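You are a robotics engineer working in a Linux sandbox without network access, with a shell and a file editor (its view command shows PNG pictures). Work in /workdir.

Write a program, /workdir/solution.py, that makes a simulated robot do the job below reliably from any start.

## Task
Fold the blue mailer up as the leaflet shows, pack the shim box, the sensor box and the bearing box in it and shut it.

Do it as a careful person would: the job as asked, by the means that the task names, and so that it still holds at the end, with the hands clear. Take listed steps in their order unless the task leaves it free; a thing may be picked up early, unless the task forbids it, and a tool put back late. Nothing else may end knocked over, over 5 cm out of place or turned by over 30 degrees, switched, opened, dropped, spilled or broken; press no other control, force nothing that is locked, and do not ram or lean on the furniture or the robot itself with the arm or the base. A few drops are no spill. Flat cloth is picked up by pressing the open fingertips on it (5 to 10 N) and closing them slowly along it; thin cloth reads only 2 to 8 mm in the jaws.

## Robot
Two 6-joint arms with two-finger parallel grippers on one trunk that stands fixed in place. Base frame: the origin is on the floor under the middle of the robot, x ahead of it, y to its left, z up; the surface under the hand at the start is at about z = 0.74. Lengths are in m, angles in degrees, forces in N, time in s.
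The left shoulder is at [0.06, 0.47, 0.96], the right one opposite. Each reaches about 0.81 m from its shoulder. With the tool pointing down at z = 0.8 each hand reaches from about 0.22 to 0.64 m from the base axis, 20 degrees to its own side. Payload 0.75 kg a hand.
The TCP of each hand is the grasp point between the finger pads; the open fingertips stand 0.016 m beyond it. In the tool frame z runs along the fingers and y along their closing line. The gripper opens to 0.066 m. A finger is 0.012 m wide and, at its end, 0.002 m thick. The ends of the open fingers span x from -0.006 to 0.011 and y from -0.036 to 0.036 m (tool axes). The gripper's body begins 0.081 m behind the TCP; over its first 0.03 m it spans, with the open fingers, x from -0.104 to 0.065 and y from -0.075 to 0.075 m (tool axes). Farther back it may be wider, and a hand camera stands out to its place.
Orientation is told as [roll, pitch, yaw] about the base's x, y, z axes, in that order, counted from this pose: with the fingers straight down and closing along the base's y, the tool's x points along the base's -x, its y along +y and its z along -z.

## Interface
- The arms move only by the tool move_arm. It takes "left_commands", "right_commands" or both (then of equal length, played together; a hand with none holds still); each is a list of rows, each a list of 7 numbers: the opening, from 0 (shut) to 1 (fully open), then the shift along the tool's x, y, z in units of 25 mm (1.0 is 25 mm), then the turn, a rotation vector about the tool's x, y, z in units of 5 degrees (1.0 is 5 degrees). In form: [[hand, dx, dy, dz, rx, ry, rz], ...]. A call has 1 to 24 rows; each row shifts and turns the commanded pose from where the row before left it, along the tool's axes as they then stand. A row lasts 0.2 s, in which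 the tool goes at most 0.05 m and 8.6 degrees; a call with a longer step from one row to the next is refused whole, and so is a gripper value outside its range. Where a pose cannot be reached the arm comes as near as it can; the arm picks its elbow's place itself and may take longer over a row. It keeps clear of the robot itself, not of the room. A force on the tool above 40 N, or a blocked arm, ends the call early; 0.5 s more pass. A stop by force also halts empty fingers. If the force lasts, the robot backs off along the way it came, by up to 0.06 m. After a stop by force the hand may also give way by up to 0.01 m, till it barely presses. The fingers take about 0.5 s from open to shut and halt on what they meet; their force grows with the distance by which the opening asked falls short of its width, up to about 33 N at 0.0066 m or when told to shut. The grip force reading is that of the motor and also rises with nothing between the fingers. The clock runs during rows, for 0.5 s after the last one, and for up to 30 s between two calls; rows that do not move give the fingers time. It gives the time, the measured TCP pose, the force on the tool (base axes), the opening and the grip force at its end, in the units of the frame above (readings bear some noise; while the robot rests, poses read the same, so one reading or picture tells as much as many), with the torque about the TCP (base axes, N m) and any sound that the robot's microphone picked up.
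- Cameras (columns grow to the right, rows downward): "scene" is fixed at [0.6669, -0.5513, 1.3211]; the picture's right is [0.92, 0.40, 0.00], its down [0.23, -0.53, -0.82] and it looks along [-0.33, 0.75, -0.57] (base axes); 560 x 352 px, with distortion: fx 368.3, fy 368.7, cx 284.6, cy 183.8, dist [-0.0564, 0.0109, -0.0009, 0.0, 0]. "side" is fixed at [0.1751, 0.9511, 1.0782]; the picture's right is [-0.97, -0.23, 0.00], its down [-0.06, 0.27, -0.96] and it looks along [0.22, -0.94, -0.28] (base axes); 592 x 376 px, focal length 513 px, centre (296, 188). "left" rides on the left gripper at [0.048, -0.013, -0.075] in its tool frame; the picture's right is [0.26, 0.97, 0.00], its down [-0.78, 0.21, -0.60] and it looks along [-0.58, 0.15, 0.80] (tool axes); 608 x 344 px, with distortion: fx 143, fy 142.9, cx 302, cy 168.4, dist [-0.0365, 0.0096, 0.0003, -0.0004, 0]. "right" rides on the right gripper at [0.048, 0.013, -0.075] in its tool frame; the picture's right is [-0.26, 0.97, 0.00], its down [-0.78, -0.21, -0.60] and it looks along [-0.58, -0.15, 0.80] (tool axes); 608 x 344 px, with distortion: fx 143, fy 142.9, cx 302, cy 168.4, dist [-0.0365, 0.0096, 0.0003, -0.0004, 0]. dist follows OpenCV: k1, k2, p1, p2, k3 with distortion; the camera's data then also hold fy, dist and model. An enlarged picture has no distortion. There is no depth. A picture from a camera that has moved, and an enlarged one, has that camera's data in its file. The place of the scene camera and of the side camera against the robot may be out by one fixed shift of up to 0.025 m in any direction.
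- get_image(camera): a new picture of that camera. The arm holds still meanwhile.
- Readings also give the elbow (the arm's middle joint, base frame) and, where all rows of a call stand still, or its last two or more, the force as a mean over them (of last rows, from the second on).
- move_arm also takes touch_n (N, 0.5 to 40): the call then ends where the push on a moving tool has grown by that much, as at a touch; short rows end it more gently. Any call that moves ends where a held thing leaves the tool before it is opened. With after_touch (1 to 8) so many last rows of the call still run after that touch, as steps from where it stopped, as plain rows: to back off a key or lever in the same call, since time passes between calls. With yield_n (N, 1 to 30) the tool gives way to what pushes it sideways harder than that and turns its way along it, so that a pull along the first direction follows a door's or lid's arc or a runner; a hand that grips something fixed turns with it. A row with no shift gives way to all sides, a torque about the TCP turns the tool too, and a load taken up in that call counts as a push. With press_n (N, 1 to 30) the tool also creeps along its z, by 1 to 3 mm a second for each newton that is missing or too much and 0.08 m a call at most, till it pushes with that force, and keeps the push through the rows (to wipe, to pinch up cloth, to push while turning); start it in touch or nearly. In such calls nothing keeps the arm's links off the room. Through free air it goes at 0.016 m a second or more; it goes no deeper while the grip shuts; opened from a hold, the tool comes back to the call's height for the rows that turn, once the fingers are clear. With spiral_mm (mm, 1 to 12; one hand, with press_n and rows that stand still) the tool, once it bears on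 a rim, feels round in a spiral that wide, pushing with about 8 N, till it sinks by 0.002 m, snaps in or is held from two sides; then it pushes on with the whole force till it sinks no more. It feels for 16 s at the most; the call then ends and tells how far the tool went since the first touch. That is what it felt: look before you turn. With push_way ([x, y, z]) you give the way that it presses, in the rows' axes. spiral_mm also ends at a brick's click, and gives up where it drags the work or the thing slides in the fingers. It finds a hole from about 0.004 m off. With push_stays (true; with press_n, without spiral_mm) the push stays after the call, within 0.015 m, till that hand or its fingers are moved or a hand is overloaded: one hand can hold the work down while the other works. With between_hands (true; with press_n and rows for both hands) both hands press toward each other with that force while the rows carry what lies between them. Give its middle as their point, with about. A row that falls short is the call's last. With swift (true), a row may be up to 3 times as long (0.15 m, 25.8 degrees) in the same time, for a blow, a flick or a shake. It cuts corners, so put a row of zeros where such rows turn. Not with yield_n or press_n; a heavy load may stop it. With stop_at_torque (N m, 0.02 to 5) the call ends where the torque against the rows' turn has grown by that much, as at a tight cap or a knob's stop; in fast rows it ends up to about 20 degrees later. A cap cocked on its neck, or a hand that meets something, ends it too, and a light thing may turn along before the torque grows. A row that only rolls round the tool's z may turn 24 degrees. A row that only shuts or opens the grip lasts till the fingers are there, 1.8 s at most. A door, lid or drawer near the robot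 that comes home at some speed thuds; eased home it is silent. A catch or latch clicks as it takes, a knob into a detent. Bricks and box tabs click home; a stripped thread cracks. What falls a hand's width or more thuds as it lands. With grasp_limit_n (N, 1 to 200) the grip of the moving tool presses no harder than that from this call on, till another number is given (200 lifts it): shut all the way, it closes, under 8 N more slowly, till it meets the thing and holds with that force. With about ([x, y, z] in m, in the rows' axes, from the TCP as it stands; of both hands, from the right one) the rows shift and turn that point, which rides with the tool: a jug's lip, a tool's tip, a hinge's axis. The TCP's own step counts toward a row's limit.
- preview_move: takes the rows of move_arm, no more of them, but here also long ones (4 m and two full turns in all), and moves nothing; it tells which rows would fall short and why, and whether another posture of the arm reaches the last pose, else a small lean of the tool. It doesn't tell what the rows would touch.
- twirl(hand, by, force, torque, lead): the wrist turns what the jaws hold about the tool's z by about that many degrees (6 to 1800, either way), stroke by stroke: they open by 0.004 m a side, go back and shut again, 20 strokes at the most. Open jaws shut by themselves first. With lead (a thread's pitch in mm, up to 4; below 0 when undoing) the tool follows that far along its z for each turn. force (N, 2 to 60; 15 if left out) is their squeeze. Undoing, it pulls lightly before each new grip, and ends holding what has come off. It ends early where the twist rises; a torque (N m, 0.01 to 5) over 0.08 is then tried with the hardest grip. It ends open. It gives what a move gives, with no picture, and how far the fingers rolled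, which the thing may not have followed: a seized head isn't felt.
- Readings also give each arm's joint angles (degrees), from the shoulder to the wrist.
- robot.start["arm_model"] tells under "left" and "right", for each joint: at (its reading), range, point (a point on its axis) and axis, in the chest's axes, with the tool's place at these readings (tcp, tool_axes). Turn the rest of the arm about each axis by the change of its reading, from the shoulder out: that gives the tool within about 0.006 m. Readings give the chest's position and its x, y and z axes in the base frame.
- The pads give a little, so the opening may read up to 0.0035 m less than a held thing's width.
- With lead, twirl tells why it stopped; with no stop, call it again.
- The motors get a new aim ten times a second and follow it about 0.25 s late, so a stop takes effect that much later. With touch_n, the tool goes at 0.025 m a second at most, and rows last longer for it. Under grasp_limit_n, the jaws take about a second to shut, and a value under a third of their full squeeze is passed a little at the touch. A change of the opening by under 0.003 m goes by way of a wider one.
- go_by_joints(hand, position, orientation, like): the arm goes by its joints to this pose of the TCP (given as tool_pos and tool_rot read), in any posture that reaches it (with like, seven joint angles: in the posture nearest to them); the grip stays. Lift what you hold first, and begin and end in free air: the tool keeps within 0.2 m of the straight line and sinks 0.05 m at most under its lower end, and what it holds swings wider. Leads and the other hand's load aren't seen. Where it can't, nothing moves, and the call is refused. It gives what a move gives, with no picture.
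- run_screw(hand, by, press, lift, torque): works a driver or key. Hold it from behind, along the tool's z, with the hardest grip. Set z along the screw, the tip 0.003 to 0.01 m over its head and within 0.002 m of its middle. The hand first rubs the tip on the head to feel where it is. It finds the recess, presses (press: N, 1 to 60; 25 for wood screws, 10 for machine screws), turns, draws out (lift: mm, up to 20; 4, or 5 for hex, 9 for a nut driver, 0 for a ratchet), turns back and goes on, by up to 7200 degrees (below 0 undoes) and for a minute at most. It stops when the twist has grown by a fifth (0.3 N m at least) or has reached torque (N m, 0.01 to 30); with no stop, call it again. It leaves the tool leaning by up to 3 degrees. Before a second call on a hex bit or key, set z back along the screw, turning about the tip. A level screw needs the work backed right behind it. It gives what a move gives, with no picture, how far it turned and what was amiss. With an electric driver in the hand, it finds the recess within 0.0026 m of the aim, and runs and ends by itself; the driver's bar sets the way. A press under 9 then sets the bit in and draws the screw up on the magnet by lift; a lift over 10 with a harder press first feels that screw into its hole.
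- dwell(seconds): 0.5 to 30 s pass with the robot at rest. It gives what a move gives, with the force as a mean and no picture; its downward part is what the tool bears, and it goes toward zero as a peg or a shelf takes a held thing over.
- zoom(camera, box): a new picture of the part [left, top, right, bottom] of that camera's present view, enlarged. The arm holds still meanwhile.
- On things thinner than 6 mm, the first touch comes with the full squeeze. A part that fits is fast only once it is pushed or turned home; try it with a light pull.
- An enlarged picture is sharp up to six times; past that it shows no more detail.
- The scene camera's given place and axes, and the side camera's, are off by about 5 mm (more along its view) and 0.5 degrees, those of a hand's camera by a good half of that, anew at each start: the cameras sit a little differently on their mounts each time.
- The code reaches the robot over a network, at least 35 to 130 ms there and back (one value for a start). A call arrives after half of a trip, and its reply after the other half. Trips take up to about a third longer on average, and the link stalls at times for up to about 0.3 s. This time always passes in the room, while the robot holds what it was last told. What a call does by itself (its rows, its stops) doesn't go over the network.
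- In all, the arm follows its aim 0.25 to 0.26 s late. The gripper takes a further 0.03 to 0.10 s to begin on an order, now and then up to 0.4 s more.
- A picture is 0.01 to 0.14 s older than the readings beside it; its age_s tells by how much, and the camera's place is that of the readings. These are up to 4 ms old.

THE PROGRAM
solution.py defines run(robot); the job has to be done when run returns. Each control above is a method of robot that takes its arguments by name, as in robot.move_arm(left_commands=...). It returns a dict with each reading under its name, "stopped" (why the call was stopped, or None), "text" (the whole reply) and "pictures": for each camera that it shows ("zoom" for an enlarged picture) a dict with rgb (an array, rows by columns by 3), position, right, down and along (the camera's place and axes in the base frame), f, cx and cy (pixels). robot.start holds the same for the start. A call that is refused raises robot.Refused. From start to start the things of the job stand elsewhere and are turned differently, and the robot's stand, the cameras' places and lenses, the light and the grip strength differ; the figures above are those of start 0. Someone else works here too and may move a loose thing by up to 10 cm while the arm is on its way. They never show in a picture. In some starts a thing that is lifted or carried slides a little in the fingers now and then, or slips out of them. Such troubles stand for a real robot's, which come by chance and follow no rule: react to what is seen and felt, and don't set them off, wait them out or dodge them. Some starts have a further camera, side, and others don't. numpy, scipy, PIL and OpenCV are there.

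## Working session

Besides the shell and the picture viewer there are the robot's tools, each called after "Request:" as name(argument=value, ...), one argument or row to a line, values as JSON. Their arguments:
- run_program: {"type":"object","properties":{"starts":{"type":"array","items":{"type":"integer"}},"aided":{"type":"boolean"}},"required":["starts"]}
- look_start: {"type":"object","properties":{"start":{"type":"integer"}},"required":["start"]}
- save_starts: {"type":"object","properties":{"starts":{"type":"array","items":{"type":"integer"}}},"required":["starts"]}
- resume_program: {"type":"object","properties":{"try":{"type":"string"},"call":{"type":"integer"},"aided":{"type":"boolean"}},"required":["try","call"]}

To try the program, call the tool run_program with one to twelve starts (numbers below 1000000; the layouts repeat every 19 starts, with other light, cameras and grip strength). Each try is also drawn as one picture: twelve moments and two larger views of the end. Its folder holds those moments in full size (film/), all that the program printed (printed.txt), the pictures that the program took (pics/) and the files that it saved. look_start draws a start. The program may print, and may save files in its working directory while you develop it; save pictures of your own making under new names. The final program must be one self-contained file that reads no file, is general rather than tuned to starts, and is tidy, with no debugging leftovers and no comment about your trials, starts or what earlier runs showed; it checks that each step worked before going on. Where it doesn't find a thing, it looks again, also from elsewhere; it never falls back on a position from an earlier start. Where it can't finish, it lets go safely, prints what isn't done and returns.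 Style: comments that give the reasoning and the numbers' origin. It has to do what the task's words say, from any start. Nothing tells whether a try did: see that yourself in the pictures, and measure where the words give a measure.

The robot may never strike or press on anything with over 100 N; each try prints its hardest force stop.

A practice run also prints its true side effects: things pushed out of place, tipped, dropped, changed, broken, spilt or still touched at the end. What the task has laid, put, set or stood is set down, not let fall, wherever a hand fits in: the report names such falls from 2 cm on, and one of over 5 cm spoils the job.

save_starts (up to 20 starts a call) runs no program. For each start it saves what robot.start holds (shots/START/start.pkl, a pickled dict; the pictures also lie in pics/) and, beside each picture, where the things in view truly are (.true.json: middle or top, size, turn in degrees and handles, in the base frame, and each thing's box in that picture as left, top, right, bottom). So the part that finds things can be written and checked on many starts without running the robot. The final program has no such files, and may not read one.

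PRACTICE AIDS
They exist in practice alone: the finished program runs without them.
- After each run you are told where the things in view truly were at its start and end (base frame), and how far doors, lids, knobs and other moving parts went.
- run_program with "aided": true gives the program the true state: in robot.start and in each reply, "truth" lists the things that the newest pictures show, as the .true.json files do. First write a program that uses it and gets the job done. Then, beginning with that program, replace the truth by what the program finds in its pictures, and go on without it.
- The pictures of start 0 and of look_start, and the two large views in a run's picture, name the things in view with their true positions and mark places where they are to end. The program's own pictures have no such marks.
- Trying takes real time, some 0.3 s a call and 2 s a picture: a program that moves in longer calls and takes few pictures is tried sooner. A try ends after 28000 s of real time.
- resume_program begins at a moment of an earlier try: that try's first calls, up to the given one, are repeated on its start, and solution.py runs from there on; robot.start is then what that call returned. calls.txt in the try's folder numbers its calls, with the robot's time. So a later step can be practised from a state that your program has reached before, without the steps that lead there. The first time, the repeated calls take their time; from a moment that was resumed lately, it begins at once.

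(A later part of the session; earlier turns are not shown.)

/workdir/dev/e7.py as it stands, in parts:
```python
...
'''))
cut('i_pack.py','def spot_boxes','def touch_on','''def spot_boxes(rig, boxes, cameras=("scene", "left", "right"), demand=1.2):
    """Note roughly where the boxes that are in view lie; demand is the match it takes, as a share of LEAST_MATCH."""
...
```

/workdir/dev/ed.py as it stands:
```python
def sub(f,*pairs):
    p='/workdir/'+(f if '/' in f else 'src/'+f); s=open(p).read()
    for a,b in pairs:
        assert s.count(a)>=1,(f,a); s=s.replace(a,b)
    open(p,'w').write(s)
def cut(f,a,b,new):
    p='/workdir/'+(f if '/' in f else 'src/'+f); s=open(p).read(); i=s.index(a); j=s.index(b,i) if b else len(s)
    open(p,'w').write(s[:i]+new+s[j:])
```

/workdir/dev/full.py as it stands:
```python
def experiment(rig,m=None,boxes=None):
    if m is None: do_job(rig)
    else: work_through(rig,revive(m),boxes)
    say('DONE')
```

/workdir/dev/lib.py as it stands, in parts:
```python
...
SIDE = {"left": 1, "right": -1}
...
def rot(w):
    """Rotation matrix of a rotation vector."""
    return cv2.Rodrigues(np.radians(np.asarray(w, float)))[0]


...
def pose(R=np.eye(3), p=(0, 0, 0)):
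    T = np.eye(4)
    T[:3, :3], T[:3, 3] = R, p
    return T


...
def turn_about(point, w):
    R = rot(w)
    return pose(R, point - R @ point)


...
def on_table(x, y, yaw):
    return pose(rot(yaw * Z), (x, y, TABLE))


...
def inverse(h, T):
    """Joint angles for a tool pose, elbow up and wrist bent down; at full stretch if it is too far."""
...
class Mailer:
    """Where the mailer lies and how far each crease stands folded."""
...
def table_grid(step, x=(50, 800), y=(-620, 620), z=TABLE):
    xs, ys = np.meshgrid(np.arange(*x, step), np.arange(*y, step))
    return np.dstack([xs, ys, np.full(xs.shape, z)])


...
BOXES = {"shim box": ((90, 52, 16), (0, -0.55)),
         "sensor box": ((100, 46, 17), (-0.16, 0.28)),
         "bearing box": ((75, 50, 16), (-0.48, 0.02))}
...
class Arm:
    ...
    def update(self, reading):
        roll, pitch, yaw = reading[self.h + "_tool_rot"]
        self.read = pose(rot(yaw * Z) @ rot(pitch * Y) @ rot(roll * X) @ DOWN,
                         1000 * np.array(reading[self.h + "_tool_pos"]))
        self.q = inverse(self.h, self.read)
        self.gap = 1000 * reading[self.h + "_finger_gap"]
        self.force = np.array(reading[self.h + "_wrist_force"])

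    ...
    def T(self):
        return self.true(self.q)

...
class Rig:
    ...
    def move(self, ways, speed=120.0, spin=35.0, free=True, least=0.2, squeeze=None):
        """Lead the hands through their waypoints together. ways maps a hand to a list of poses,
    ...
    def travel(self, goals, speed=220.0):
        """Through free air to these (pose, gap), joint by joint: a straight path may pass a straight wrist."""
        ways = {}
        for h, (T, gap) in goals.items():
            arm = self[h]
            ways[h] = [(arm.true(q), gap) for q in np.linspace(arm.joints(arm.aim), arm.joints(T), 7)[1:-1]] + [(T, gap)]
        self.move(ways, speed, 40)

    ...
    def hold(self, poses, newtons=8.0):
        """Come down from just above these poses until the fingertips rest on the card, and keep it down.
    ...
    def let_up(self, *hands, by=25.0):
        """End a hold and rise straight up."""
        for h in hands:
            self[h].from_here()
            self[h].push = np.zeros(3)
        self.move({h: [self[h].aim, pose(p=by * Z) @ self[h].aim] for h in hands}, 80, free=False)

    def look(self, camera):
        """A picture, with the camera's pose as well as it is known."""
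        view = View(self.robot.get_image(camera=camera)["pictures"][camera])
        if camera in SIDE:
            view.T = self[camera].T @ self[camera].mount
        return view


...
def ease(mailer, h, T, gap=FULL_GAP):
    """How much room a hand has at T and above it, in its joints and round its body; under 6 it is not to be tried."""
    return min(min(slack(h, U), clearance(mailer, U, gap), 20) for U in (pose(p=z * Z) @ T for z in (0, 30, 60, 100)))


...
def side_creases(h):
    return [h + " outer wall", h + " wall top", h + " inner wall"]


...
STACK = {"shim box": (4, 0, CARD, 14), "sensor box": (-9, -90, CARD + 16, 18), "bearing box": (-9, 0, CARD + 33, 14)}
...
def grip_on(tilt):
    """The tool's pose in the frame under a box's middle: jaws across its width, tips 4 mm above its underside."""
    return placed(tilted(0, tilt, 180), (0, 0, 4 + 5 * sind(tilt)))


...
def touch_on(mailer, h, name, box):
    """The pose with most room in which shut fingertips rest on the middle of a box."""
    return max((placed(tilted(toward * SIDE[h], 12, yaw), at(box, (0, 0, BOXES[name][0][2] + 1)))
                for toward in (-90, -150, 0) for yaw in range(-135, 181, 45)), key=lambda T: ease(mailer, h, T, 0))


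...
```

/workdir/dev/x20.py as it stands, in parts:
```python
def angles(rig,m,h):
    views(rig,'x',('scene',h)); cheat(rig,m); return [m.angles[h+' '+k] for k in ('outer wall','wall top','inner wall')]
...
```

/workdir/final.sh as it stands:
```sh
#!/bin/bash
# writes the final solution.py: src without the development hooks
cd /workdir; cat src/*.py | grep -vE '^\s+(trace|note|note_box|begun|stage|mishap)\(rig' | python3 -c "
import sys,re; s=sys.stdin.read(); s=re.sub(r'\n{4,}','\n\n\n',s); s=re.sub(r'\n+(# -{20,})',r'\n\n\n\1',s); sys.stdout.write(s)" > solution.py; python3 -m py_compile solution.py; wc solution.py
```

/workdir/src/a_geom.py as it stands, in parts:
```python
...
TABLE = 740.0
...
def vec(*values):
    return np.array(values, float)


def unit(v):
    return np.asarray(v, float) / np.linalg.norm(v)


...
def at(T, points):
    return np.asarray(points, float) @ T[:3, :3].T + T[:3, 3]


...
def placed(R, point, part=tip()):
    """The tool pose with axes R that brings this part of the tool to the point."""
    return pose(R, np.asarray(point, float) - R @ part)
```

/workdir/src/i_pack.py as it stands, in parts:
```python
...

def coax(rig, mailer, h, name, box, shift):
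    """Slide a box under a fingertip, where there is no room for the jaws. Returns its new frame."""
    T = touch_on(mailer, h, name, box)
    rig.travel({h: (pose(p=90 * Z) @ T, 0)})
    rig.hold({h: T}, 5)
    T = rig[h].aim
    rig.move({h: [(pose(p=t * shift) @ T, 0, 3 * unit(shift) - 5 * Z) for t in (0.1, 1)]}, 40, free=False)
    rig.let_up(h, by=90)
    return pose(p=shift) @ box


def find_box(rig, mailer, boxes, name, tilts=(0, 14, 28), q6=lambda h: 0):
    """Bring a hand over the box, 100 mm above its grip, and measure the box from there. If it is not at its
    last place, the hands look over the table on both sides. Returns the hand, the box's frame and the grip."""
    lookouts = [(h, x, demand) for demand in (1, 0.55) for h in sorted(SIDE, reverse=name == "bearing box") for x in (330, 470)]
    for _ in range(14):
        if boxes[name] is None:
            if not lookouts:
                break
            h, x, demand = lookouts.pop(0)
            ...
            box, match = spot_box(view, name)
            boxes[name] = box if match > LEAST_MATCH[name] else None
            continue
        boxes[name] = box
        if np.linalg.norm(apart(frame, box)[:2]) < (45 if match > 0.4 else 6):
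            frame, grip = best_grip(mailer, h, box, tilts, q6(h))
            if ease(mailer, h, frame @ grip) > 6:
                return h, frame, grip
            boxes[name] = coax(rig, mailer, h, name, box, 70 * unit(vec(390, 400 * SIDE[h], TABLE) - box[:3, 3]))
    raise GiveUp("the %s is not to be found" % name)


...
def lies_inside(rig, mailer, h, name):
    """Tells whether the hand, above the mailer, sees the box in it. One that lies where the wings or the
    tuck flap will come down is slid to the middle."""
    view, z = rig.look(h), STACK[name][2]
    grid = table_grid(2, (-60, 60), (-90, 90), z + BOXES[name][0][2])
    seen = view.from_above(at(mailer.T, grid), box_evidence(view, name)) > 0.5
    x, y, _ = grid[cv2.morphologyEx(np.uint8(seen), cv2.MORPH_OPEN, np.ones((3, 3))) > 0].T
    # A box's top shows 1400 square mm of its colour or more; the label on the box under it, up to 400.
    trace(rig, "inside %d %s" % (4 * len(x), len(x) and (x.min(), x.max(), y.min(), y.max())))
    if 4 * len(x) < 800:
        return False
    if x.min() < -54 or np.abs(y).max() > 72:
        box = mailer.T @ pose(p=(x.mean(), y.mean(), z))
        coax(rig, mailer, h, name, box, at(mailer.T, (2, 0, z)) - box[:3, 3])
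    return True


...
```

```bash
cd /workdir/dev; python3 - <<'E'
from lib import *
np.set_printoptions(precision=0,suppress=True)
m=Mailer(on_table(415,3,-2)); m.angles.update({'front wall':84,'back wall':84,'lid':-15})
for h in SIDE: m.angles.update(zip(side_creases(h)+[h+' front ear',h+' back ear'],(90,79,101,90,90)))
for name in STACK:
  for h in SIDE:
    x,turn,z,tilt=STACK[name]
    goal=m.T@pose(rot(SIDE[h]*turn*Z),(x,0,z))@grip_on(tilt); over=pose(p=(97-z)*Z-8*m.T[:3,0])@goal
    if turn: over=turn_about(over[:3,3],-6*m.T[:3,1])@over
    for p in ((-20,0),(0,45*SIDE[h]),(0,-45*SIDE[h])):
        box=m.T@pose(p=(*p,z)); T=touch_on(m,h,name,box)
        print(name[:4],h[0],p,'ease %.0f'%ease(m,h,T,0),'over',inverse(h,over),'touch',inverse(h,pose(p=90*Z)@T))
E
```

```text
shim l (-20, 0) ease 15 over [  58.   47.   57.  -12.   69. -121.] touch [ 51.  43.  63.   8.  65. 138.]
shim l (0, 45) ease 20 over [  58.   47.   57.  -12.   69. -121.] touch [ 54.  41.  66. -11.  66. -33.]
shim l (0, -45) ease 8 over [  58.   47.   57.  -12.   69. -121.] touch [  53.   57.   35.    7.   78. -128.]
shim r (-20, 0) ease 13 over [  58.   49.   53.  -13.   72. -117.] touch [ 52.  45.  58.   8.  68. -40.]
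shim r (0, -45) ease 17 over [  58.   49.   53.  -13.   72. -117.] touch [ 54.  41.  65. -11.  67. -32.]
shim r (0, 45) ease 5 over [  58.   49.   53.  -13.   72. -117.] touch [  53.   61.   28.    7.   81. -127.]
sens l (-20, 0) ease 20 over [ 51.  38.  74.  10.  51. 133.] touch [ 52.  43.  59.   8.  69. -41.]
sens l (0, 45) ease 20 over [ 51.  38.  74.  10.  51. 133.] touch [ 54.  40.  65. -10.  69. -33.]
sens l (0, -45) ease 9 over [ 51.  38.  74.  10.  51. 133.] touch [  53.   57.   32.    7.   81. -127.]
sens r (-20, 0) ease 20 over [ 52.  39.  73.   8.  50. 139.] touch [  52.   43.   59.    8.   69. -130.]
sens r (0, -45) ease 20 over [ 52.  39.  73.   8.  50. 139.] touch [ 54.  40.  63. -10.  69.  12.]
sens r (0, 45) ease 5 over [ 52.  39.  73.   8.  50. 139.] touch [  53.   61.   24.    7.   85. -127.]
bear l (-20, 0) ease 20 over [  59.   45.   60.  -13.   67. -119.] touch [ 52.  41.  58.   8.  71. -85.]
bear l (0, 45) ease 20 over [  59.   45.   60.  -13.   67. -119.] touch [ 54.  38.  64. -10.  71. -78.]
bear l (0, -45) ease 10 over [  59.   45.   60.  -13.   67. -119.] touch [  53.   57.   29.    7.   85. -127.]
bear r (-20, 0) ease 20 over [  59.   47.   56.  -13.   70. -115.] touch [ 52.  42.  57.   8.  71. 140.]
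bear r (0, -45) ease 20 over [  59.   47.   56.  -13.   70. -115.] touch [ 54.  40.  62. -10.  72.  12.]
bear r (0, 45) ease -4 over [  59.   47.   56.  -13.   70. -115.] touch [  53.   62.   20.    7.   89. -171.]
```

```bash
cd /workdir/dev; cat > e9.py <<'E'
from ed import *
cut('i_pack.py','def coax','def find_box','''def coax(rig, h, T, shift):
    """Slide a box under the fingertips, which rest on it with the tool at T."""
    rig.travel({h: (pose(p=90 * Z) @ T, 0)})
    rig.hold({h: T}, 5)
    T = rig[h].aim
    rig.move({h: [(pose(p=t * shift) @ T, 0, 3 * unit(shift) - 5 * Z) for t in (0.1, 1)]}, 40, free=False)
    rig.let_up(h, by=90)


''')
sub('i_pack.py',
('''            boxes[name] = coax(rig, mailer, h, name, box, 70 * unit(vec(390, 400 * SIDE[h], TABLE) - box[:3, 3]))
''','''            # There is no room for the jaws, so the box is first slid toward the open table.
            shift = 70 * unit(vec(390, 400 * SIDE[h], TABLE) - box[:3, 3])
            coax(rig, h, touch_on(mailer, h, name, box), shift)
            boxes[name] = pose(p=shift) @ box
'''),
('''    view, z = rig.look(h), STACK[name][2]
    grid = table_grid(2, (-60, 60), (-90, 90), z + BOXES[name][0][2])
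''','''    view, top = rig.look(h), STACK[name][2] + BOXES[name][0][2]
    grid = table_grid(2, (-60, 60), (-90, 90), top)
'''),
('''        box = mailer.T @ pose(p=(x.mean(), y.mean(), z))
        coax(rig, mailer, h, name, box, at(mailer.T, (2, 0, z)) - box[:3, 3])
''','''        middle = at(mailer.T, (x.mean(), y.mean(), top + 1))
        coax(rig, h, placed(rig[h].aim[:3, :3], middle), at(mailer.T, (0, 0, top + 1)) - middle)
'''))
E
python3 e9.py; cd ..; ./build.sh dev/full.py | tail -3 | cut -c1-900;  ./final.sh
```

```text
Done: the lid shut
DONE
dry: 1028 s shift_blank:984 l tip+1/Lbe -3,tip+1/Lwing -3,tip+1/lid -3; shift_blank:984 r tip-1/Rout -3,tip+1/Rout -3; lean_on:1064 l f-1/o_bracket 11; fork_out:1143 l f+1/Lfe 1; fork_in:1134 l f+1/Lfe 3; enter_floor:1245 r f+1/F 2,f-1/F 2; overfold:1274 l f-1/Lbe -1,f-1/Lfe 3; roll_flap:1448 l rail/o_rail 10; roll_flap:1461 l f+1/Lbe 2,f+1/Lfe 4; roll_flap:1448 r rail/o_rail 9; roll_flap:1461 r f-1/Rbe 3; set_down:1612 l rail/lid 4
 1864 13357 92460 solution.py
```

Request:
run_program(
  starts=[47,48,49,50,51,52,53,54,55,56,57,58],
  aided=false,
)

```text
start 47: the program ran to its end; ended at 1124 s after 623 calls; force stops 0; side effects: none; picture: runs/080_start47/film.png
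truly, at the start (base frame, m): blue mailer middle [0.295, 0.095, 0.741], turned -102.0 degrees; shim box middle [0.322, 0.478, 0.748], turned -82.0 degrees; blue mailer inside top [0.299, 0.094, 0.743], turned -102.0 degrees; sensor box middle [0.51, 0.31, 0.748], turned 103.0 degrees; bearing box middle [0.255, -0.241, 0.748], turned 24.0 degrees; blue mailer right back ear middle [0.361, -0.037, 0.741], turned to 0.0 degrees (shut 90.0, open 0.0); blue mailer back wall middle [0.386, 0.075, 0.741], turned to -0.0 degrees (shut 90.0, open 0.0); blue mailer right outer wall middle [0.269, -0.033, 0.741], turned to -0.0 degrees (shut 90.0, open 0.0); blue mailer right lid wing middle [0.453, -0.05, 0.741], turned to 0.0 degrees (shut 90.0, open 0.0); blue mailer right wall top middle [0.26, -0.072, 0.741], turned to 0.0 degrees (shut 90.0, open 0.0); blue mailer lid middle [0.476, 0.057, 0.741], turned to -0.0 degrees (shut 90.0, open 0.0); blue mailer right inner wall middle [0.252, -0.11, 0.741], turned to 0.0 degrees (shut 90.0, open 0.0); blue mailer left inner wall middle [0.338, 0.299, 0.741], turned to 0.0 degrees (shut 90.0, open 0.0); blue mailer right front ear middle [0.182, 0.001, 0.741], turned to -0.0 degrees (shut 90.0, open 0.0); blue mailer front wall middle [0.205, 0.114, 0.741], turned to -0.0 degrees (shut 90.0, open 0.0); blue mailer left wall top middle [0.33, 0.261, 0.741], turned to 0.0 degrees (shut 90.0, open 0.0)
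truly, at the end (base frame, m): blue mailer middle [0.399, 0.01, 0.741], turned -94.0 degrees; shim box middle [0.403, 0.009, 0.751], turned 175.0 degrees; blue mailer inside top [0.403, 0.01, 0.743], turned -94.0 degrees; sensor box middle [0.391, 0.009, 0.767], turned -94.0 degrees; bearing box middle [0.389, 0.012, 0.784], turned 175.0 degrees; blue mailer left wall top middle [0.406, 0.1, 0.815], turned to 80.3 degrees (shut 90.0, open 0.0); blue mailer right wall top middle [0.393, -0.08, 0.815], turned to 80.1 degrees (shut 90.0, open 0.0); blue mailer left front ear middle [0.371, 0.103, 0.779], turned to 89.8 degrees (shut 90.0, open 0.0); blue mailer left outer wall middle [0.407, 0.103, 0.778], turned to 89.7 degrees (shut 90.0, open 0.0); blue mailer right front ear middle [0.357, -0.077, 0.779], turned to 89.8 degrees (shut 90.0, open 0.0); blue mailer left inner wall middle [0.406, 0.096, 0.78], turned to 99.1 degrees (shut 90.0, open 0.0); blue mailer right outer wall middle [0.392, -0.083, 0.778], turned to 89.7 degrees (shut 90.0, open 0.0); blue mailer left lid wing middle [0.408, 0.086, 0.786], turned to 101.7 degrees (shut 90.0, open 0.0); blue mailer right inner wall middle [0.393, -0.076, 0.78], turned to 99.3 degrees (shut 90.0, open 0.0); blue mailer right lid wing middle [0.396, -0.066, 0.786], turned to 101.9 degrees (shut 90.0, open 0.0); blue mailer right back ear middle [0.423, -0.082, 0.776], turned to 89.5 degrees (shut 90.0, open 0.0)
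truly, parts that move: blue mailer right back ear turns from 90 (shut) to 0 (open) degrees: 0 at the start, -20.4 to 172 on the way, 89.5 at the end; blue mailer back wall turns from 90 (shut) to 0 (open) degrees: -0 at the start, -0 to 149.8 on the way, 90.6 at the end; blue mailer right outer wall turns from 90 (shut) to 0 (open) degrees: -0 at the start, -0 to 91.8 on the way, 89.7 at the end; blue mailer right lid wing turns from 90 (shut) to 0 (open) degrees: 0 at the start, 0 to 172 on the way, 101.9 at the end; blue mailer right wall top turns from 90 (shut) to 0 (open) degrees: 0 at the start, 0 to 91.5 on the way, 80.1 at the end; blue mailer lid turns from 90 (shut) to 0 (open) degrees: -0 at the start, -35.4 to 91.9 on the way, 91.8 at the end; blue mailer right inner wall turns from 90 (shut) to 0 (open) degrees: 0 at the start, -0.1 to 110 on the way, 99.3 at the end; blue mailer left inner wall turns from 90 (shut) to 0 (open) degrees: 0 at the start, -0.1 to 109 on the way, 99.1 at the end
Done: the back wall raised
Done: the back wall upright
Done: the front wall raised
Done: the front wall upright
Done: the left ears in
Done: the right ears in
Done: the left wall latched
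Done: the right wall latched
Done: the shim box packed
Done: the sensor box packed
Done: the bearing box packed
Done: the left lid wing folded
Done: the right lid wing folded
Done: the lid shut

start 48: the program ran to its end; ended at 1185 s after 655 calls; force stops 0; side effects: none; picture: runs/080_start48/film.png
truly, at the start (base frame, m): blue mailer middle [0.262, -0.091, 0.741], turned -84.0 degrees; shim box middle [0.484, 0.121, 0.748], turned 169.0 degrees; blue mailer inside top [0.266, -0.09, 0.743], turned -84.0 degrees; sensor box middle [0.269, 0.253, 0.748], turned 75.0 degrees; bearing box middle [0.501, -0.428, 0.748], turned 77.0 degrees; blue mailer left back ear middle [0.34, 0.034, 0.741], turned to 0.0 degrees (shut 90.0, open 0.0); blue mailer left lid wing middle [0.433, 0.038, 0.741], turned to 0.0 degrees (shut 90.0, open 0.0); blue mailer left wall top middle [0.243, 0.078, 0.741], turned to 0.0 degrees (shut 90.0, open 0.0); blue mailer left outer wall middle [0.248, 0.039, 0.741], turned to -0.0 degrees (shut 90.0, open 0.0); blue mailer left inner wall middle [0.239, 0.117, 0.741], turned to 0.0 degrees (shut 90.0, open 0.0); blue mailer back wall middle [0.355, -0.08, 0.741], turned to -0.0 degrees (shut 90.0, open 0.0); blue mailer right wall top middle [0.28, -0.259, 0.741], turned to 0.0 degrees (shut 90.0, open 0.0); blue mailer right back ear middle [0.366, -0.195, 0.741], turned to 0.0 degrees (shut 90.0, open 0.0); blue mailer right outer wall middle [0.276, -0.22, 0.741], turned to -0.0 degrees (shut 90.0, open 0.0); blue mailer right inner wall middle [0.285, -0.298, 0.741], turned to 0.0 degrees (shut 90.0, open 0.0); blue mailer lid middle [0.445, -0.07, 0.741], turned to -0.0 degrees (shut 90.0, open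 0.0)
truly, at the end (base frame, m): blue mailer middle [0.395, 0.009, 0.741], turned -88.0 degrees; shim box middle [0.404, 0.009, 0.751], turned -177.0 degrees; blue mailer inside top [0.399, 0.009, 0.743], turned -88.0 degrees; sensor box middle [0.386, 0.009, 0.767], turned 92.0 degrees; bearing box middle [0.388, 0.012, 0.784], turned -178.0 degrees; blue mailer left wall top middle [0.391, 0.099, 0.815], turned to 81.8 degrees (shut 90.0, open 0.0); blue mailer left front ear middle [0.355, 0.098, 0.779], turned to 89.8 degrees (shut 90.0, open 0.0); blue mailer left outer wall middle [0.391, 0.103, 0.778], turned to 89.7 degrees (shut 90.0, open 0.0); blue mailer left inner wall middle [0.391, 0.096, 0.78], turned to 97.6 degrees (shut 90.0, open 0.0); blue mailer right wall top middle [0.399, -0.081, 0.815], turned to 80.9 degrees (shut 90.0, open 0.0); blue mailer left lid wing middle [0.397, 0.086, 0.786], turned to 102.1 degrees (shut 90.0, open 0.0); blue mailer left back ear middle [0.423, 0.101, 0.777], turned to 89.5 degrees (shut 90.0, open 0.0); blue mailer right front ear middle [0.363, -0.082, 0.779], turned to 89.7 degrees (shut 90.0, open 0.0); blue mailer right outer wall middle [0.399, -0.084, 0.778], turned to 89.7 degrees (shut 90.0, open 0.0); blue mailer right inner wall middle [0.398, -0.077, 0.78], turned to 98.5 degrees (shut 90.0, open 0.0); blue mailer right lid wing middle [0.404, -0.067, 0.786], turned to 101.9 degrees (shut 90.0, open 0.0)
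truly, parts that move: blue mailer left back ear turns from 90 (shut) to 0 (open) degrees: 0 at the start, -27.8 to 172 on the way, 89.5 at the end; blue mailer left lid wing turns from 90 (shut) to 0 (open) degrees: 0 at the start, -12.4 to 172 on the way, 102.1 at the end; blue mailer left wall top turns from 90 (shut) to 0 (open) degrees: 0 at the start, 0 to 96.3 on the way, 81.8 at the end; blue mailer left outer wall turns from 90 (shut) to 0 (open) degrees: -0 at the start, -0.1 to 91.3 on the way, 89.7 at the end; blue mailer left inner wall turns from 90 (shut) to 0 (open) degrees: 0 at the start, -0.1 to 106.7 on the way, 97.6 at the end; blue mailer back wall turns from 90 (shut) to 0 (open) degrees: -0 at the start, -0 to 147.9 on the way, 88.1 at the end; blue mailer right wall top turns from 90 (shut) to 0 (open) degrees: 0 at the start, -1.3 to 94.4 on the way, 80.9 at the end; blue mailer right back ear turns from 90 (shut) to 0 (open) degrees: 0 at the start, -15.1 to 172 on the way, 89.5 at the end
Done: the back wall raised
Done: the back wall upright
Done: the front wall raised
Done: the front wall upright
Done: the left ears in
Done: the right ears in
Done: the left wall latched
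Done: the right wall latched
Done: the shim box packed
Done: the sensor box packed
Done: the bearing box packed
Done: the left lid wing folded
Done: the right lid wing folded
Done: the lid shut

start 49: the program ran to its end; ended at 1116 s after 607 calls; force stops 0; side effects: none; picture: runs/080_start49/film.png
truly, at the start (base frame, m): blue mailer middle [0.292, 0.05, 0.741], turned -93.0 degrees; shim box middle [0.455, 0.315, 0.748], turned -59.0 degrees; blue mailer inside top [0.296, 0.05, 0.743], turned -93.0 degrees; sensor box middle [0.325, 0.497, 0.748], turned 96.0 degrees; bearing box middle [0.261, -0.254, 0.748], turned -100.0 degrees; blue mailer right outer wall middle [0.285, -0.08, 0.741], turned to -0.0 degrees (shut 90.0, open 0.0); blue mailer right front ear middle [0.194, -0.059, 0.741], turned to -0.0 degrees (shut 90.0, open 0.0); blue mailer right wall top middle [0.282, -0.119, 0.741], turned to 0.0 degrees (shut 90.0, open 0.0); blue mailer right back ear middle [0.377, -0.07, 0.741], turned to 0.0 degrees (shut 90.0, open 0.0); blue mailer front wall middle [0.2, 0.056, 0.741], turned to -0.0 degrees (shut 90.0, open 0.0); blue mailer back wall middle [0.385, 0.045, 0.741], turned to -0.0 degrees (shut 90.0, open 0.0); blue mailer right inner wall middle [0.28, -0.158, 0.741], turned to 0.0 degrees (shut 90.0, open 0.0); blue mailer right lid wing middle [0.469, -0.069, 0.741], turned to 0.0 degrees (shut 90.0, open 0.0); blue mailer left outer wall middle [0.3, 0.18, 0.741], turned to -0.0 degrees (shut 90.0, open 0.0); blue mailer lid middle [0.476, 0.04, 0.741], turned to -0.0 degrees (shut 90.0, open 0.0); blue mailer left front ear middle [0.207, 0.171, 0.741], turned to -0.0 degrees (shut 90.0, open 0.0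)
truly, at the end (base frame, m): blue mailer middle [0.401, 0.014, 0.741], turned -96.0 degrees; shim box middle [0.407, 0.015, 0.751], turned 174.0 degrees; blue mailer inside top [0.405, 0.014, 0.743], turned -96.0 degrees; sensor box middle [0.391, 0.015, 0.767], turned 83.0 degrees; bearing box middle [0.395, 0.019, 0.784], turned -6.0 degrees; blue mailer left wall top middle [0.411, 0.104, 0.815], turned to 80.0 degrees (shut 90.0, open 0.0); blue mailer left front ear middle [0.375, 0.108, 0.779], turned to 89.8 degrees (shut 90.0, open 0.0); blue mailer left outer wall middle [0.411, 0.107, 0.778], turned to 89.7 degrees (shut 90.0, open 0.0); blue mailer right wall top middle [0.391, -0.075, 0.815], turned to 80.8 degrees (shut 90.0, open 0.0); blue mailer left inner wall middle [0.41, 0.1, 0.78], turned to 99.4 degrees (shut 90.0, open 0.0); blue mailer left lid wing middle [0.412, 0.09, 0.786], turned to 102.2 degrees (shut 90.0, open 0.0); blue mailer left back ear middle [0.442, 0.101, 0.777], turned to 89.5 degrees (shut 90.0, open 0.0); blue mailer right front ear middle [0.356, -0.071, 0.779], turned to 89.9 degrees (shut 90.0, open 0.0); blue mailer right outer wall middle [0.391, -0.079, 0.778], turned to 89.7 degrees (shut 90.0, open 0.0); blue mailer right inner wall middle [0.392, -0.072, 0.78], turned to 98.6 degrees (shut 90.0, open 0.0); blue mailer right back ear middle [0.422, -0.078, 0.777], turned to 89.9 degrees (shut 90.0, open 0.0)
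truly, parts that move: blue mailer right outer wall turns from 90 (shut) to 0 (open) degrees: -0 at the start, -0 to 91.5 on the way, 89.7 at the end; blue mailer right front ear turns from 90 (shut) to 0 (open) degrees: -0 at the start, -34.9 to 172 on the way, 89.9 at the end; blue mailer right wall top turns from 90 (shut) to 0 (open) degrees: 0 at the start, -1.4 to 92.9 on the way, 80.8 at the end; blue mailer right back ear turns from 90 (shut) to 0 (open) degrees: 0 at the start, -16.1 to 172 on the way, 89.9 at the end; blue mailer front wall turns from 90 (shut) to 0 (open) degrees: -0 at the start, -0 to 148.8 on the way, 82.9 at the end; blue mailer back wall turns from 90 (shut) to 0 (open) degrees: -0 at the start, -0 to 148.3 on the way, 90.1 at the end; blue mailer right inner wall turns from 90 (shut) to 0 (open) degrees: 0 at the start, -0.1 to 104.5 on the way, 98.6 at the end; blue mailer right lid wing turns from 90 (shut) to 0 (open) degrees: 0 at the start, 0 to 172 on the way, 102.1 at the end
Done: the back wall raised
Done: the back wall upright
Done: the front wall raised
Done: the front wall upright
Done: the left ears in
Done: the right ears in
Done: the left wall latched
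Done: the right wall latched
Done: the shim box packed
Done: the sensor box packed
Done: the bearing box packed
Done: the left lid wing folded
Done: the right lid wing folded
Done: the lid shut

start 50: the program ran to its end; ended at 100 s after 63 calls; force stops 2, the hardest at 48 N; side effects: none; picture: runs/080_start50/film.png
truly, at the start (base frame, m): blue mailer middle [0.238, 0.156, 0.741], turned -77.0 degrees; shim box middle [0.516, 0.374, 0.748], turned -112.0 degrees; blue mailer inside top [0.242, 0.157, 0.743], turned -77.0 degrees; sensor box middle [0.324, 0.417, 0.748], turned 104.0 degrees; bearing box middle [0.242, -0.336, 0.748], turned 69.0 degrees; blue mailer right wall top middle [0.276, -0.009, 0.741], turned to 0.0 degrees (shut 90.0, open 0.0); blue mailer right outer wall middle [0.267, 0.03, 0.741], turned to -0.0 degrees (shut 90.0, open 0.0); blue mailer right inner wall middle [0.284, -0.048, 0.741], turned to 0.0 degrees (shut 90.0, open 0.0); blue mailer right back ear middle [0.353, 0.064, 0.741], turned to 0.0 degrees (shut 90.0, open 0.0); blue mailer right front ear middle [0.174, 0.024, 0.741], turned to -0.0 degrees (shut 90.0, open 0.0); blue mailer back wall middle [0.329, 0.177, 0.741], turned to -0.0 degrees (shut 90.0, open 0.0); blue mailer right lid wing middle [0.442, 0.09, 0.741], turned to 0.0 degrees (shut 90.0, open 0.0); blue mailer front wall middle [0.148, 0.136, 0.741], turned to -0.0 degrees (shut 90.0, open 0.0); blue mailer left lid wing middle [0.394, 0.303, 0.741], turned to 0.0 degrees (shut 90.0, open 0.0); blue mailer lid middle [0.418, 0.197, 0.741], turned to -0.0 degrees (shut 90.0, open 0.0); blue mailer left back ear middle [0.302, 0.289, 0.741], turned to 0.0 degrees (shut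 90.0, open 0.0)
truly, at the end (base frame, m): blue mailer middle [0.238, 0.156, 0.741], turned -77.0 degrees; shim box middle [0.474, 0.44, 0.748], turned 179.0 degrees; blue mailer inside top [0.242, 0.157, 0.743], turned -77.0 degrees; sensor box middle [0.324, 0.417, 0.748], turned 104.0 degrees; bearing box middle [0.279, -0.376, 0.748], turned 70.0 degrees; blue mailer left back ear middle [0.302, 0.289, 0.741], turned to 0.0 degrees (shut 90.0, open 0.0); blue mailer left lid wing middle [0.394, 0.303, 0.741], turned to 0.0 degrees (shut 90.0, open 0.0); blue mailer left wall top middle [0.201, 0.322, 0.741], turned to 0.0 degrees (shut 90.0, open 0.0); blue mailer left outer wall middle [0.21, 0.283, 0.741], turned to -0.0 degrees (shut 90.0, open 0.0); blue mailer left inner wall middle [0.192, 0.36, 0.741], turned to 0.0 degrees (shut 90.0, open 0.0); blue mailer back wall middle [0.329, 0.177, 0.741], turned to -0.0 degrees (shut 90.0, open 0.0); blue mailer lid middle [0.418, 0.197, 0.741], turned to -0.0 degrees (shut 90.0, open 0.0); blue mailer left front ear middle [0.124, 0.249, 0.741], turned to -0.0 degrees (shut 90.0, open 0.0); blue mailer tuck flap middle [0.504, 0.216, 0.741], turned to -0.0 degrees (shut 90.0, open 0.0); blue mailer front wall middle [0.148, 0.136, 0.741], turned to -0.0 degrees (shut 90.0, open 0.0); blue mailer right back ear middle [0.353, 0.064, 0.741], turned to 0.0 degrees (shut 90.0, open 0.0)
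truly, parts that move: blue mailer right wall top turns from 90 (shut) to 0 (open) degrees: 0 at the start, 0 to 0 on the way, 0 at the end; blue mailer right outer wall turns from 90 (shut) to 0 (open) degrees: -0 at the start, -0 to -0 on the way, -0 at the end; blue mailer right inner wall turns from 90 (shut) to 0 (open) degrees: 0 at the start, 0 to 0 on the way, 0 at the end; blue mailer right back ear turns from 90 (shut) to 0 (open) degrees: 0 at the start, 0 to 0 on the way, 0 at the end; blue mailer right front ear turns from 90 (shut) to 0 (open) degrees: -0 at the start, -0 to -0 on the way, -0 at the end; blue mailer back wall turns from 90 (shut) to 0 (open) degrees: -0 at the start, -0 to -0 on the way, -0 at the end; blue mailer right lid wing turns from 90 (shut) to 0 (open) degrees: 0 at the start, 0 to 0 on the way, 0 at the end; blue mailer front wall turns from 90 (shut) to 0 (open) degrees: -0 at the start, -0 to -0 on the way, -0 at the end
On the way to the back wall raised: a move was stopped: stopped in row 2 (right hand): the force on the tool passed its limit at 48 N (the readings are from after the stop)
The mailer is not packed and shut: a move was stopped: out of reach. Only the steps named above are done.

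start 51: the program ran to its end; ended at 1115 s after 578 calls; force stops 0; side effects: none; picture: runs/080_start51/film.png
truly, at the start (base frame, m): blue mailer middle [0.287, 0.149, 0.741], turned -118.0 degrees; shim box middle [0.273, 0.468, 0.748], turned -91.0 degrees; blue mailer inside top [0.291, 0.147, 0.743], turned -118.0 degrees; sensor box middle [0.353, 0.472, 0.748], turned 90.0 degrees; bearing box middle [0.491, -0.213, 0.748], turned 172.0 degrees; blue mailer right back ear middle [0.313, 0.004, 0.741], turned to 0.0 degrees (shut 90.0, open 0.0); blue mailer right outer wall middle [0.226, 0.035, 0.741], turned to -0.0 degrees (shut 90.0, open 0.0); blue mailer right wall top middle [0.207, 0.0, 0.741], turned to 0.0 degrees (shut 90.0, open 0.0); blue mailer back wall middle [0.369, 0.105, 0.741], turned to -0.0 degrees (shut 90.0, open 0.0); blue mailer right inner wall middle [0.188, -0.035, 0.741], turned to 0.0 degrees (shut 90.0, open 0.0); blue mailer right front ear middle [0.152, 0.091, 0.741], turned to -0.0 degrees (shut 90.0, open 0.0); blue mailer right lid wing middle [0.398, -0.034, 0.741], turned to 0.0 degrees (shut 90.0, open 0.0); blue mailer front wall middle [0.205, 0.193, 0.741], turned to -0.0 degrees (shut 90.0, open 0.0); blue mailer lid middle [0.45, 0.062, 0.741], turned to -0.0 degrees (shut 90.0, open 0.0); blue mailer left back ear middle [0.422, 0.207, 0.741], turned to 0.0 degrees (shut 90.0, open 0.0); blue mailer left outer wall middle [0.349, 0.264, 0.741], turned to -0.0 degrees (shut 90.0, open 0.0)
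truly, at the end (base frame, m): blue mailer middle [0.39, 0.013, 0.741], turned -94.0 degrees; shim box middle [0.394, 0.013, 0.751], turned 176.0 degrees; blue mailer inside top [0.394, 0.013, 0.743], turned -94.0 degrees; sensor box middle [0.381, 0.015, 0.767], turned 86.0 degrees; bearing box middle [0.383, 0.014, 0.784], turned -4.0 degrees; blue mailer left wall top middle [0.397, 0.103, 0.815], turned to 81.4 degrees (shut 90.0, open 0.0); blue mailer left front ear middle [0.362, 0.105, 0.779], turned to 89.8 degrees (shut 90.0, open 0.0); blue mailer left outer wall middle [0.397, 0.106, 0.778], turned to 89.7 degrees (shut 90.0, open 0.0); blue mailer right wall top middle [0.383, -0.077, 0.815], turned to 80.5 degrees (shut 90.0, open 0.0); blue mailer left inner wall middle [0.397, 0.099, 0.78], turned to 98.0 degrees (shut 90.0, open 0.0); blue mailer left lid wing middle [0.4, 0.089, 0.786], turned to 101.5 degrees (shut 90.0, open 0.0); blue mailer left back ear middle [0.428, 0.1, 0.777], turned to 89.5 degrees (shut 90.0, open 0.0); blue mailer right front ear middle [0.347, -0.074, 0.779], turned to 89.8 degrees (shut 90.0, open 0.0); blue mailer right outer wall middle [0.383, -0.08, 0.778], turned to 89.7 degrees (shut 90.0, open 0.0); blue mailer right inner wall middle [0.383, -0.073, 0.78], turned to 98.9 degrees (shut 90.0, open 0.0); blue mailer right lid wing middle [0.388, -0.063, 0.786], turned to 101.9 degrees (shut 90.0, open 0.0)
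truly, parts that move: blue mailer right back ear turns from 90 (shut) to 0 (open) degrees: 0 at the start, -20.1 to 172 on the way, 89.5 at the end; blue mailer right outer wall turns from 90 (shut) to 0 (open) degrees: -0 at the start, -0.1 to 91.6 on the way, 89.7 at the end; blue mailer right wall top turns from 90 (shut) to 0 (open) degrees: 0 at the start, -1 to 93.6 on the way, 80.5 at the end; blue mailer back wall turns from 90 (shut) to 0 (open) degrees: -0 at the start, -0 to 149.6 on the way, 89.8 at the end; blue mailer right inner wall turns from 90 (shut) to 0 (open) degrees: 0 at the start, -0.1 to 109.8 on the way, 98.9 at the end; blue mailer right front ear turns from 90 (shut) to 0 (open) degrees: -0 at the start, -36 to 172 on the way, 89.8 at the end; blue mailer right lid wing turns from 90 (shut) to 0 (open) degrees: 0 at the start, -0.1 to 172 on the way, 101.9 at the end; blue mailer front wall turns from 90 (shut) to 0 (open) degrees: -0 at the start, -0 to 149 on the way, 83 at the end
Done: the back wall raised
Done: the back wall upright
Done: the front wall raised
Done: the front wall upright
Done: the left ears in
Done: the right ears in
Done: the left wall latched
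Done: the right wall latched
Done: the shim box packed
Done: the sensor box packed
Done: the bearing box packed
Done: the left lid wing folded
Done: the right lid wing folded
Done: the lid shut

start 52: the program ran to its end; ended at 1125 s after 618 calls; force stops 0; side effects: none; picture: runs/080_start52/film.png
truly, at the start (base frame, m): blue mailer middle [0.338, 0.041, 0.741], turned -99.0 degrees; shim box middle [0.336, 0.375, 0.748], turned -79.0 degrees; blue mailer inside top [0.342, 0.04, 0.743], turned -99.0 degrees; sensor box middle [0.517, 0.32, 0.748], turned -60.0 degrees; bearing box middle [0.523, -0.359, 0.748], turned -116.0 degrees; blue mailer right outer wall middle [0.318, -0.088, 0.741], turned to -0.0 degrees (shut 90.0, open 0.0); blue mailer left inner wall middle [0.37, 0.248, 0.741], turned to 0.0 degrees (shut 90.0, open 0.0); blue mailer right back ear middle [0.411, -0.087, 0.741], turned to 0.0 degrees (shut 90.0, open 0.0); blue mailer right wall top middle [0.312, -0.127, 0.741], turned to 0.0 degrees (shut 90.0, open 0.0); blue mailer left wall top middle [0.364, 0.209, 0.741], turned to 0.0 degrees (shut 90.0, open 0.0); blue mailer back wall middle [0.43, 0.027, 0.741], turned to -0.0 degrees (shut 90.0, open 0.0); blue mailer right front ear middle [0.23, -0.059, 0.741], turned to -0.0 degrees (shut 90.0, open 0.0); blue mailer right inner wall middle [0.306, -0.166, 0.741], turned to 0.0 degrees (shut 90.0, open 0.0); blue mailer left outer wall middle [0.358, 0.169, 0.741], turned to -0.0 degrees (shut 90.0, open 0.0); blue mailer left back ear middle [0.446, 0.141, 0.741], turned to 0.0 degrees (shut 90.0, open 0.0); blue mailer front wall middle [0.246, 0.055, 0.741], turned to -0.0 degrees (shut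 90.0, open 0.0)
truly, at the end (base frame, m): blue mailer middle [0.39, 0.013, 0.741], turned -91.0 degrees; shim box middle [0.395, 0.012, 0.751], turned 179.0 degrees; blue mailer inside top [0.394, 0.013, 0.743], turned -91.0 degrees; sensor box middle [0.382, 0.015, 0.767], turned 89.0 degrees; bearing box middle [0.381, 0.014, 0.784], turned -3.0 degrees; blue mailer left wall top middle [0.392, 0.103, 0.815], turned to 80.6 degrees (shut 90.0, open 0.0); blue mailer left front ear middle [0.356, 0.104, 0.779], turned to 89.8 degrees (shut 90.0, open 0.0); blue mailer left outer wall middle [0.392, 0.107, 0.778], turned to 89.7 degrees (shut 90.0, open 0.0); blue mailer right wall top middle [0.388, -0.077, 0.815], turned to 80.6 degrees (shut 90.0, open 0.0); blue mailer left inner wall middle [0.392, 0.099, 0.78], turned to 98.8 degrees (shut 90.0, open 0.0); blue mailer left lid wing middle [0.394, 0.089, 0.786], turned to 101.9 degrees (shut 90.0, open 0.0); blue mailer left back ear middle [0.423, 0.103, 0.776], turned to 89.5 degrees (shut 90.0, open 0.0); blue mailer right front ear middle [0.352, -0.076, 0.779], turned to 89.8 degrees (shut 90.0, open 0.0); blue mailer right outer wall middle [0.388, -0.08, 0.778], turned to 89.7 degrees (shut 90.0, open 0.0); blue mailer right inner wall middle [0.388, -0.073, 0.78], turned to 98.7 degrees (shut 90.0, open 0.0); blue mailer right lid wing middle [0.391, -0.063, 0.786], turned to 102.0 degrees (shut 90.0, open 0.0)
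truly, parts that move: blue mailer right outer wall turns from 90 (shut) to 0 (open) degrees: -0 at the start, -0 to 91.4 on the way, 89.7 at the end; blue mailer left inner wall turns from 90 (shut) to 0 (open) degrees: 0 at the start, -0.1 to 110.2 on the way, 98.8 at the end; blue mailer right back ear turns from 90 (shut) to 0 (open) degrees: 0 at the start, -16.7 to 172 on the way, 89.5 at the end; blue mailer right wall top turns from 90 (shut) to 0 (open) degrees: 0 at the start, 0 to 94 on the way, 80.6 at the end; blue mailer left wall top turns from 90 (shut) to 0 (open) degrees: 0 at the start, 0 to 92.5 on the way, 80.6 at the end; blue mailer back wall turns from 90 (shut) to 0 (open) degrees: -0 at the start, -0 to 148.4 on the way, 90.3 at the end; blue mailer right front ear turns from 90 (shut) to 0 (open) degrees: -0 at the start, -33.2 to 172 on the way, 89.8 at the end; blue mailer right inner wall turns from 90 (shut) to 0 (open) degrees: 0 at the start, -0.1 to 110.4 on the way, 98.7 at the end
Done: the back wall raised
Done: the back wall upright
Done: the front wall raised
Done: the front wall upright
Done: the left ears in
Done: the right ears in
Done: the left wall latched
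Done: the right wall latched
Done: the shim box packed
Done: the sensor box packed
Done: the bearing box packed
Done: the left lid wing folded
Done: the right lid wing folded
Done: the lid shut

start 53: the program ran to its end; ended at 1127 s after 600 calls; force stops 0; side effects: none; picture: runs/080_start53/film.png
truly, at the start (base frame, m): blue mailer middle [0.299, 0.033, 0.741], turned -93.0 degrees; shim box middle [0.495, 0.265, 0.748], turned 76.0 degrees; blue mailer inside top [0.303, 0.033, 0.743], turned -93.0 degrees; sensor box middle [0.241, 0.386, 0.748], turned -3.0 degrees; bearing box middle [0.371, -0.341, 0.748], turned 90.0 degrees; blue mailer right back ear middle [0.385, -0.086, 0.741], turned to 0.0 degrees (shut 90.0, open 0.0); blue mailer right outer wall middle [0.293, -0.097, 0.741], turned to -0.0 degrees (shut 90.0, open 0.0); blue mailer right wall top middle [0.291, -0.136, 0.741], turned to 0.0 degrees (shut 90.0, open 0.0); blue mailer right inner wall middle [0.289, -0.175, 0.741], turned to 0.0 degrees (shut 90.0, open 0.0); blue mailer back wall middle [0.392, 0.029, 0.741], turned to -0.0 degrees (shut 90.0, open 0.0); blue mailer right lid wing middle [0.478, -0.084, 0.741], turned to 0.0 degrees (shut 90.0, open 0.0); blue mailer right front ear middle [0.202, -0.077, 0.741], turned to -0.0 degrees (shut 90.0, open 0.0); blue mailer lid middle [0.484, 0.025, 0.741], turned to -0.0 degrees (shut 90.0, open 0.0); blue mailer front wall middle [0.207, 0.038, 0.741], turned to -0.0 degrees (shut 90.0, open 0.0); blue mailer left inner wall middle [0.309, 0.242, 0.741], turned to 0.0 degrees (shut 90.0, open 0.0); blue mailer left wall top middle [0.307, 0.203, 0.741], turned to 0.0 degrees (shut 90.0, open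 0.0)
truly, at the end (base frame, m): blue mailer middle [0.396, 0.009, 0.741], turned -96.0 degrees; shim box middle [0.398, 0.01, 0.751], turned -5.0 degrees; blue mailer inside top [0.4, 0.008, 0.743], turned -96.0 degrees; sensor box middle [0.388, 0.007, 0.767], turned 85.0 degrees; bearing box middle [0.39, 0.011, 0.784], turned 175.0 degrees; blue mailer left wall top middle [0.405, 0.099, 0.815], turned to 79.1 degrees (shut 90.0, open 0.0); blue mailer left front ear middle [0.369, 0.102, 0.779], turned to 89.8 degrees (shut 90.0, open 0.0); blue mailer right wall top middle [0.387, -0.081, 0.815], turned to 79.9 degrees (shut 90.0, open 0.0); blue mailer left outer wall middle [0.405, 0.102, 0.778], turned to 89.7 degrees (shut 90.0, open 0.0); blue mailer left inner wall middle [0.404, 0.095, 0.78], turned to 100.2 degrees (shut 90.0, open 0.0); blue mailer left lid wing middle [0.407, 0.085, 0.786], turned to 101.5 degrees (shut 90.0, open 0.0); blue mailer right front ear middle [0.351, -0.077, 0.779], turned to 89.8 degrees (shut 90.0, open 0.0); blue mailer right outer wall middle [0.387, -0.084, 0.778], turned to 89.7 degrees (shut 90.0, open 0.0); blue mailer left back ear middle [0.436, 0.095, 0.777], turned to 89.5 degrees (shut 90.0, open 0.0); blue mailer right inner wall middle [0.387, -0.077, 0.78], turned to 99.5 degrees (shut 90.0, open 0.0); blue mailer right back ear middle [0.418, -0.084, 0.777], turned to 89.5 degrees (shut 90.0, open 0.0)
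truly, parts that move: blue mailer right back ear turns from 90 (shut) to 0 (open) degrees: 0 at the start, -16.7 to 172 on the way, 89.5 at the end; blue mailer right outer wall turns from 90 (shut) to 0 (open) degrees: -0 at the start, -0 to 91.9 on the way, 89.7 at the end; blue mailer right wall top turns from 90 (shut) to 0 (open) degrees: 0 at the start, -1.2 to 90.4 on the way, 79.9 at the end; blue mailer right inner wall turns from 90 (shut) to 0 (open) degrees: 0 at the start, -0.1 to 110.9 on the way, 99.5 at the end; blue mailer back wall turns from 90 (shut) to 0 (open) degrees: -0 at the start, -0 to 148.4 on the way, 89.7 at the end; blue mailer right lid wing turns from 90 (shut) to 0 (open) degrees: 0 at the start, -1.8 to 172 on the way, 101.9 at the end; blue mailer right front ear turns from 90 (shut) to 0 (open) degrees: -0 at the start, -35.6 to 167.7 on the way, 89.8 at the end; blue mailer lid turns from 90 (shut) to 0 (open) degrees: -0 at the start, -33.1 to 92.7 on the way, 92.7 at the end
Done: the back wall raised
Done: the back wall upright
Done: the front wall raised
Done: the front wall upright
Done: the left ears in
Done: the right ears in
Done: the left wall latched
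Done: the right wall latched
Done: the shim box packed
Done: the sensor box packed
Done: the bearing box packed
Done: the left lid wing folded
Done: the right lid wing folded
Done: the lid shut

start 54: the program ran to its end; ended at 1264 s after 686 calls; force stops 0; side effects: none; picture: runs/080_start54/film.png
truly, at the start (base frame, m): blue mailer middle [0.25, 0.0, 0.741], turned -94.0 degrees; shim box middle [0.283, 0.337, 0.748], turned 78.0 degrees; blue mailer inside top [0.254, -0.001, 0.743], turned -94.0 degrees; sensor box middle [0.451, 0.325, 0.748], turned -135.0 degrees; bearing box middle [0.303, -0.337, 0.748], turned 179.0 degrees; blue mailer left inner wall middle [0.264, 0.208, 0.741], turned to 0.0 degrees (shut 90.0, open 0.0); blue mailer back wall middle [0.343, -0.006, 0.741], turned to -0.0 degrees (shut 90.0, open 0.0); blue mailer left wall top middle [0.261, 0.169, 0.741], turned to 0.0 degrees (shut 90.0, open 0.0); blue mailer right back ear middle [0.334, -0.121, 0.741], turned to 0.0 degrees (shut 90.0, open 0.0); blue mailer right outer wall middle [0.242, -0.13, 0.741], turned to -0.0 degrees (shut 90.0, open 0.0); blue mailer left back ear middle [0.349, 0.109, 0.741], turned to 0.0 degrees (shut 90.0, open 0.0); blue mailer left outer wall middle [0.258, 0.129, 0.741], turned to -0.0 degrees (shut 90.0, open 0.0); blue mailer right wall top middle [0.239, -0.17, 0.741], turned to 0.0 degrees (shut 90.0, open 0.0); blue mailer front wall middle [0.158, 0.006, 0.741], turned to -0.0 degrees (shut 90.0, open 0.0); blue mailer right front ear middle [0.151, -0.109, 0.741], turned to -0.0 degrees (shut 90.0, open 0.0); blue mailer lid middle [0.434, -0.012, 0.741], turned to -0.0 degrees (shut 90.0, open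 0.0)
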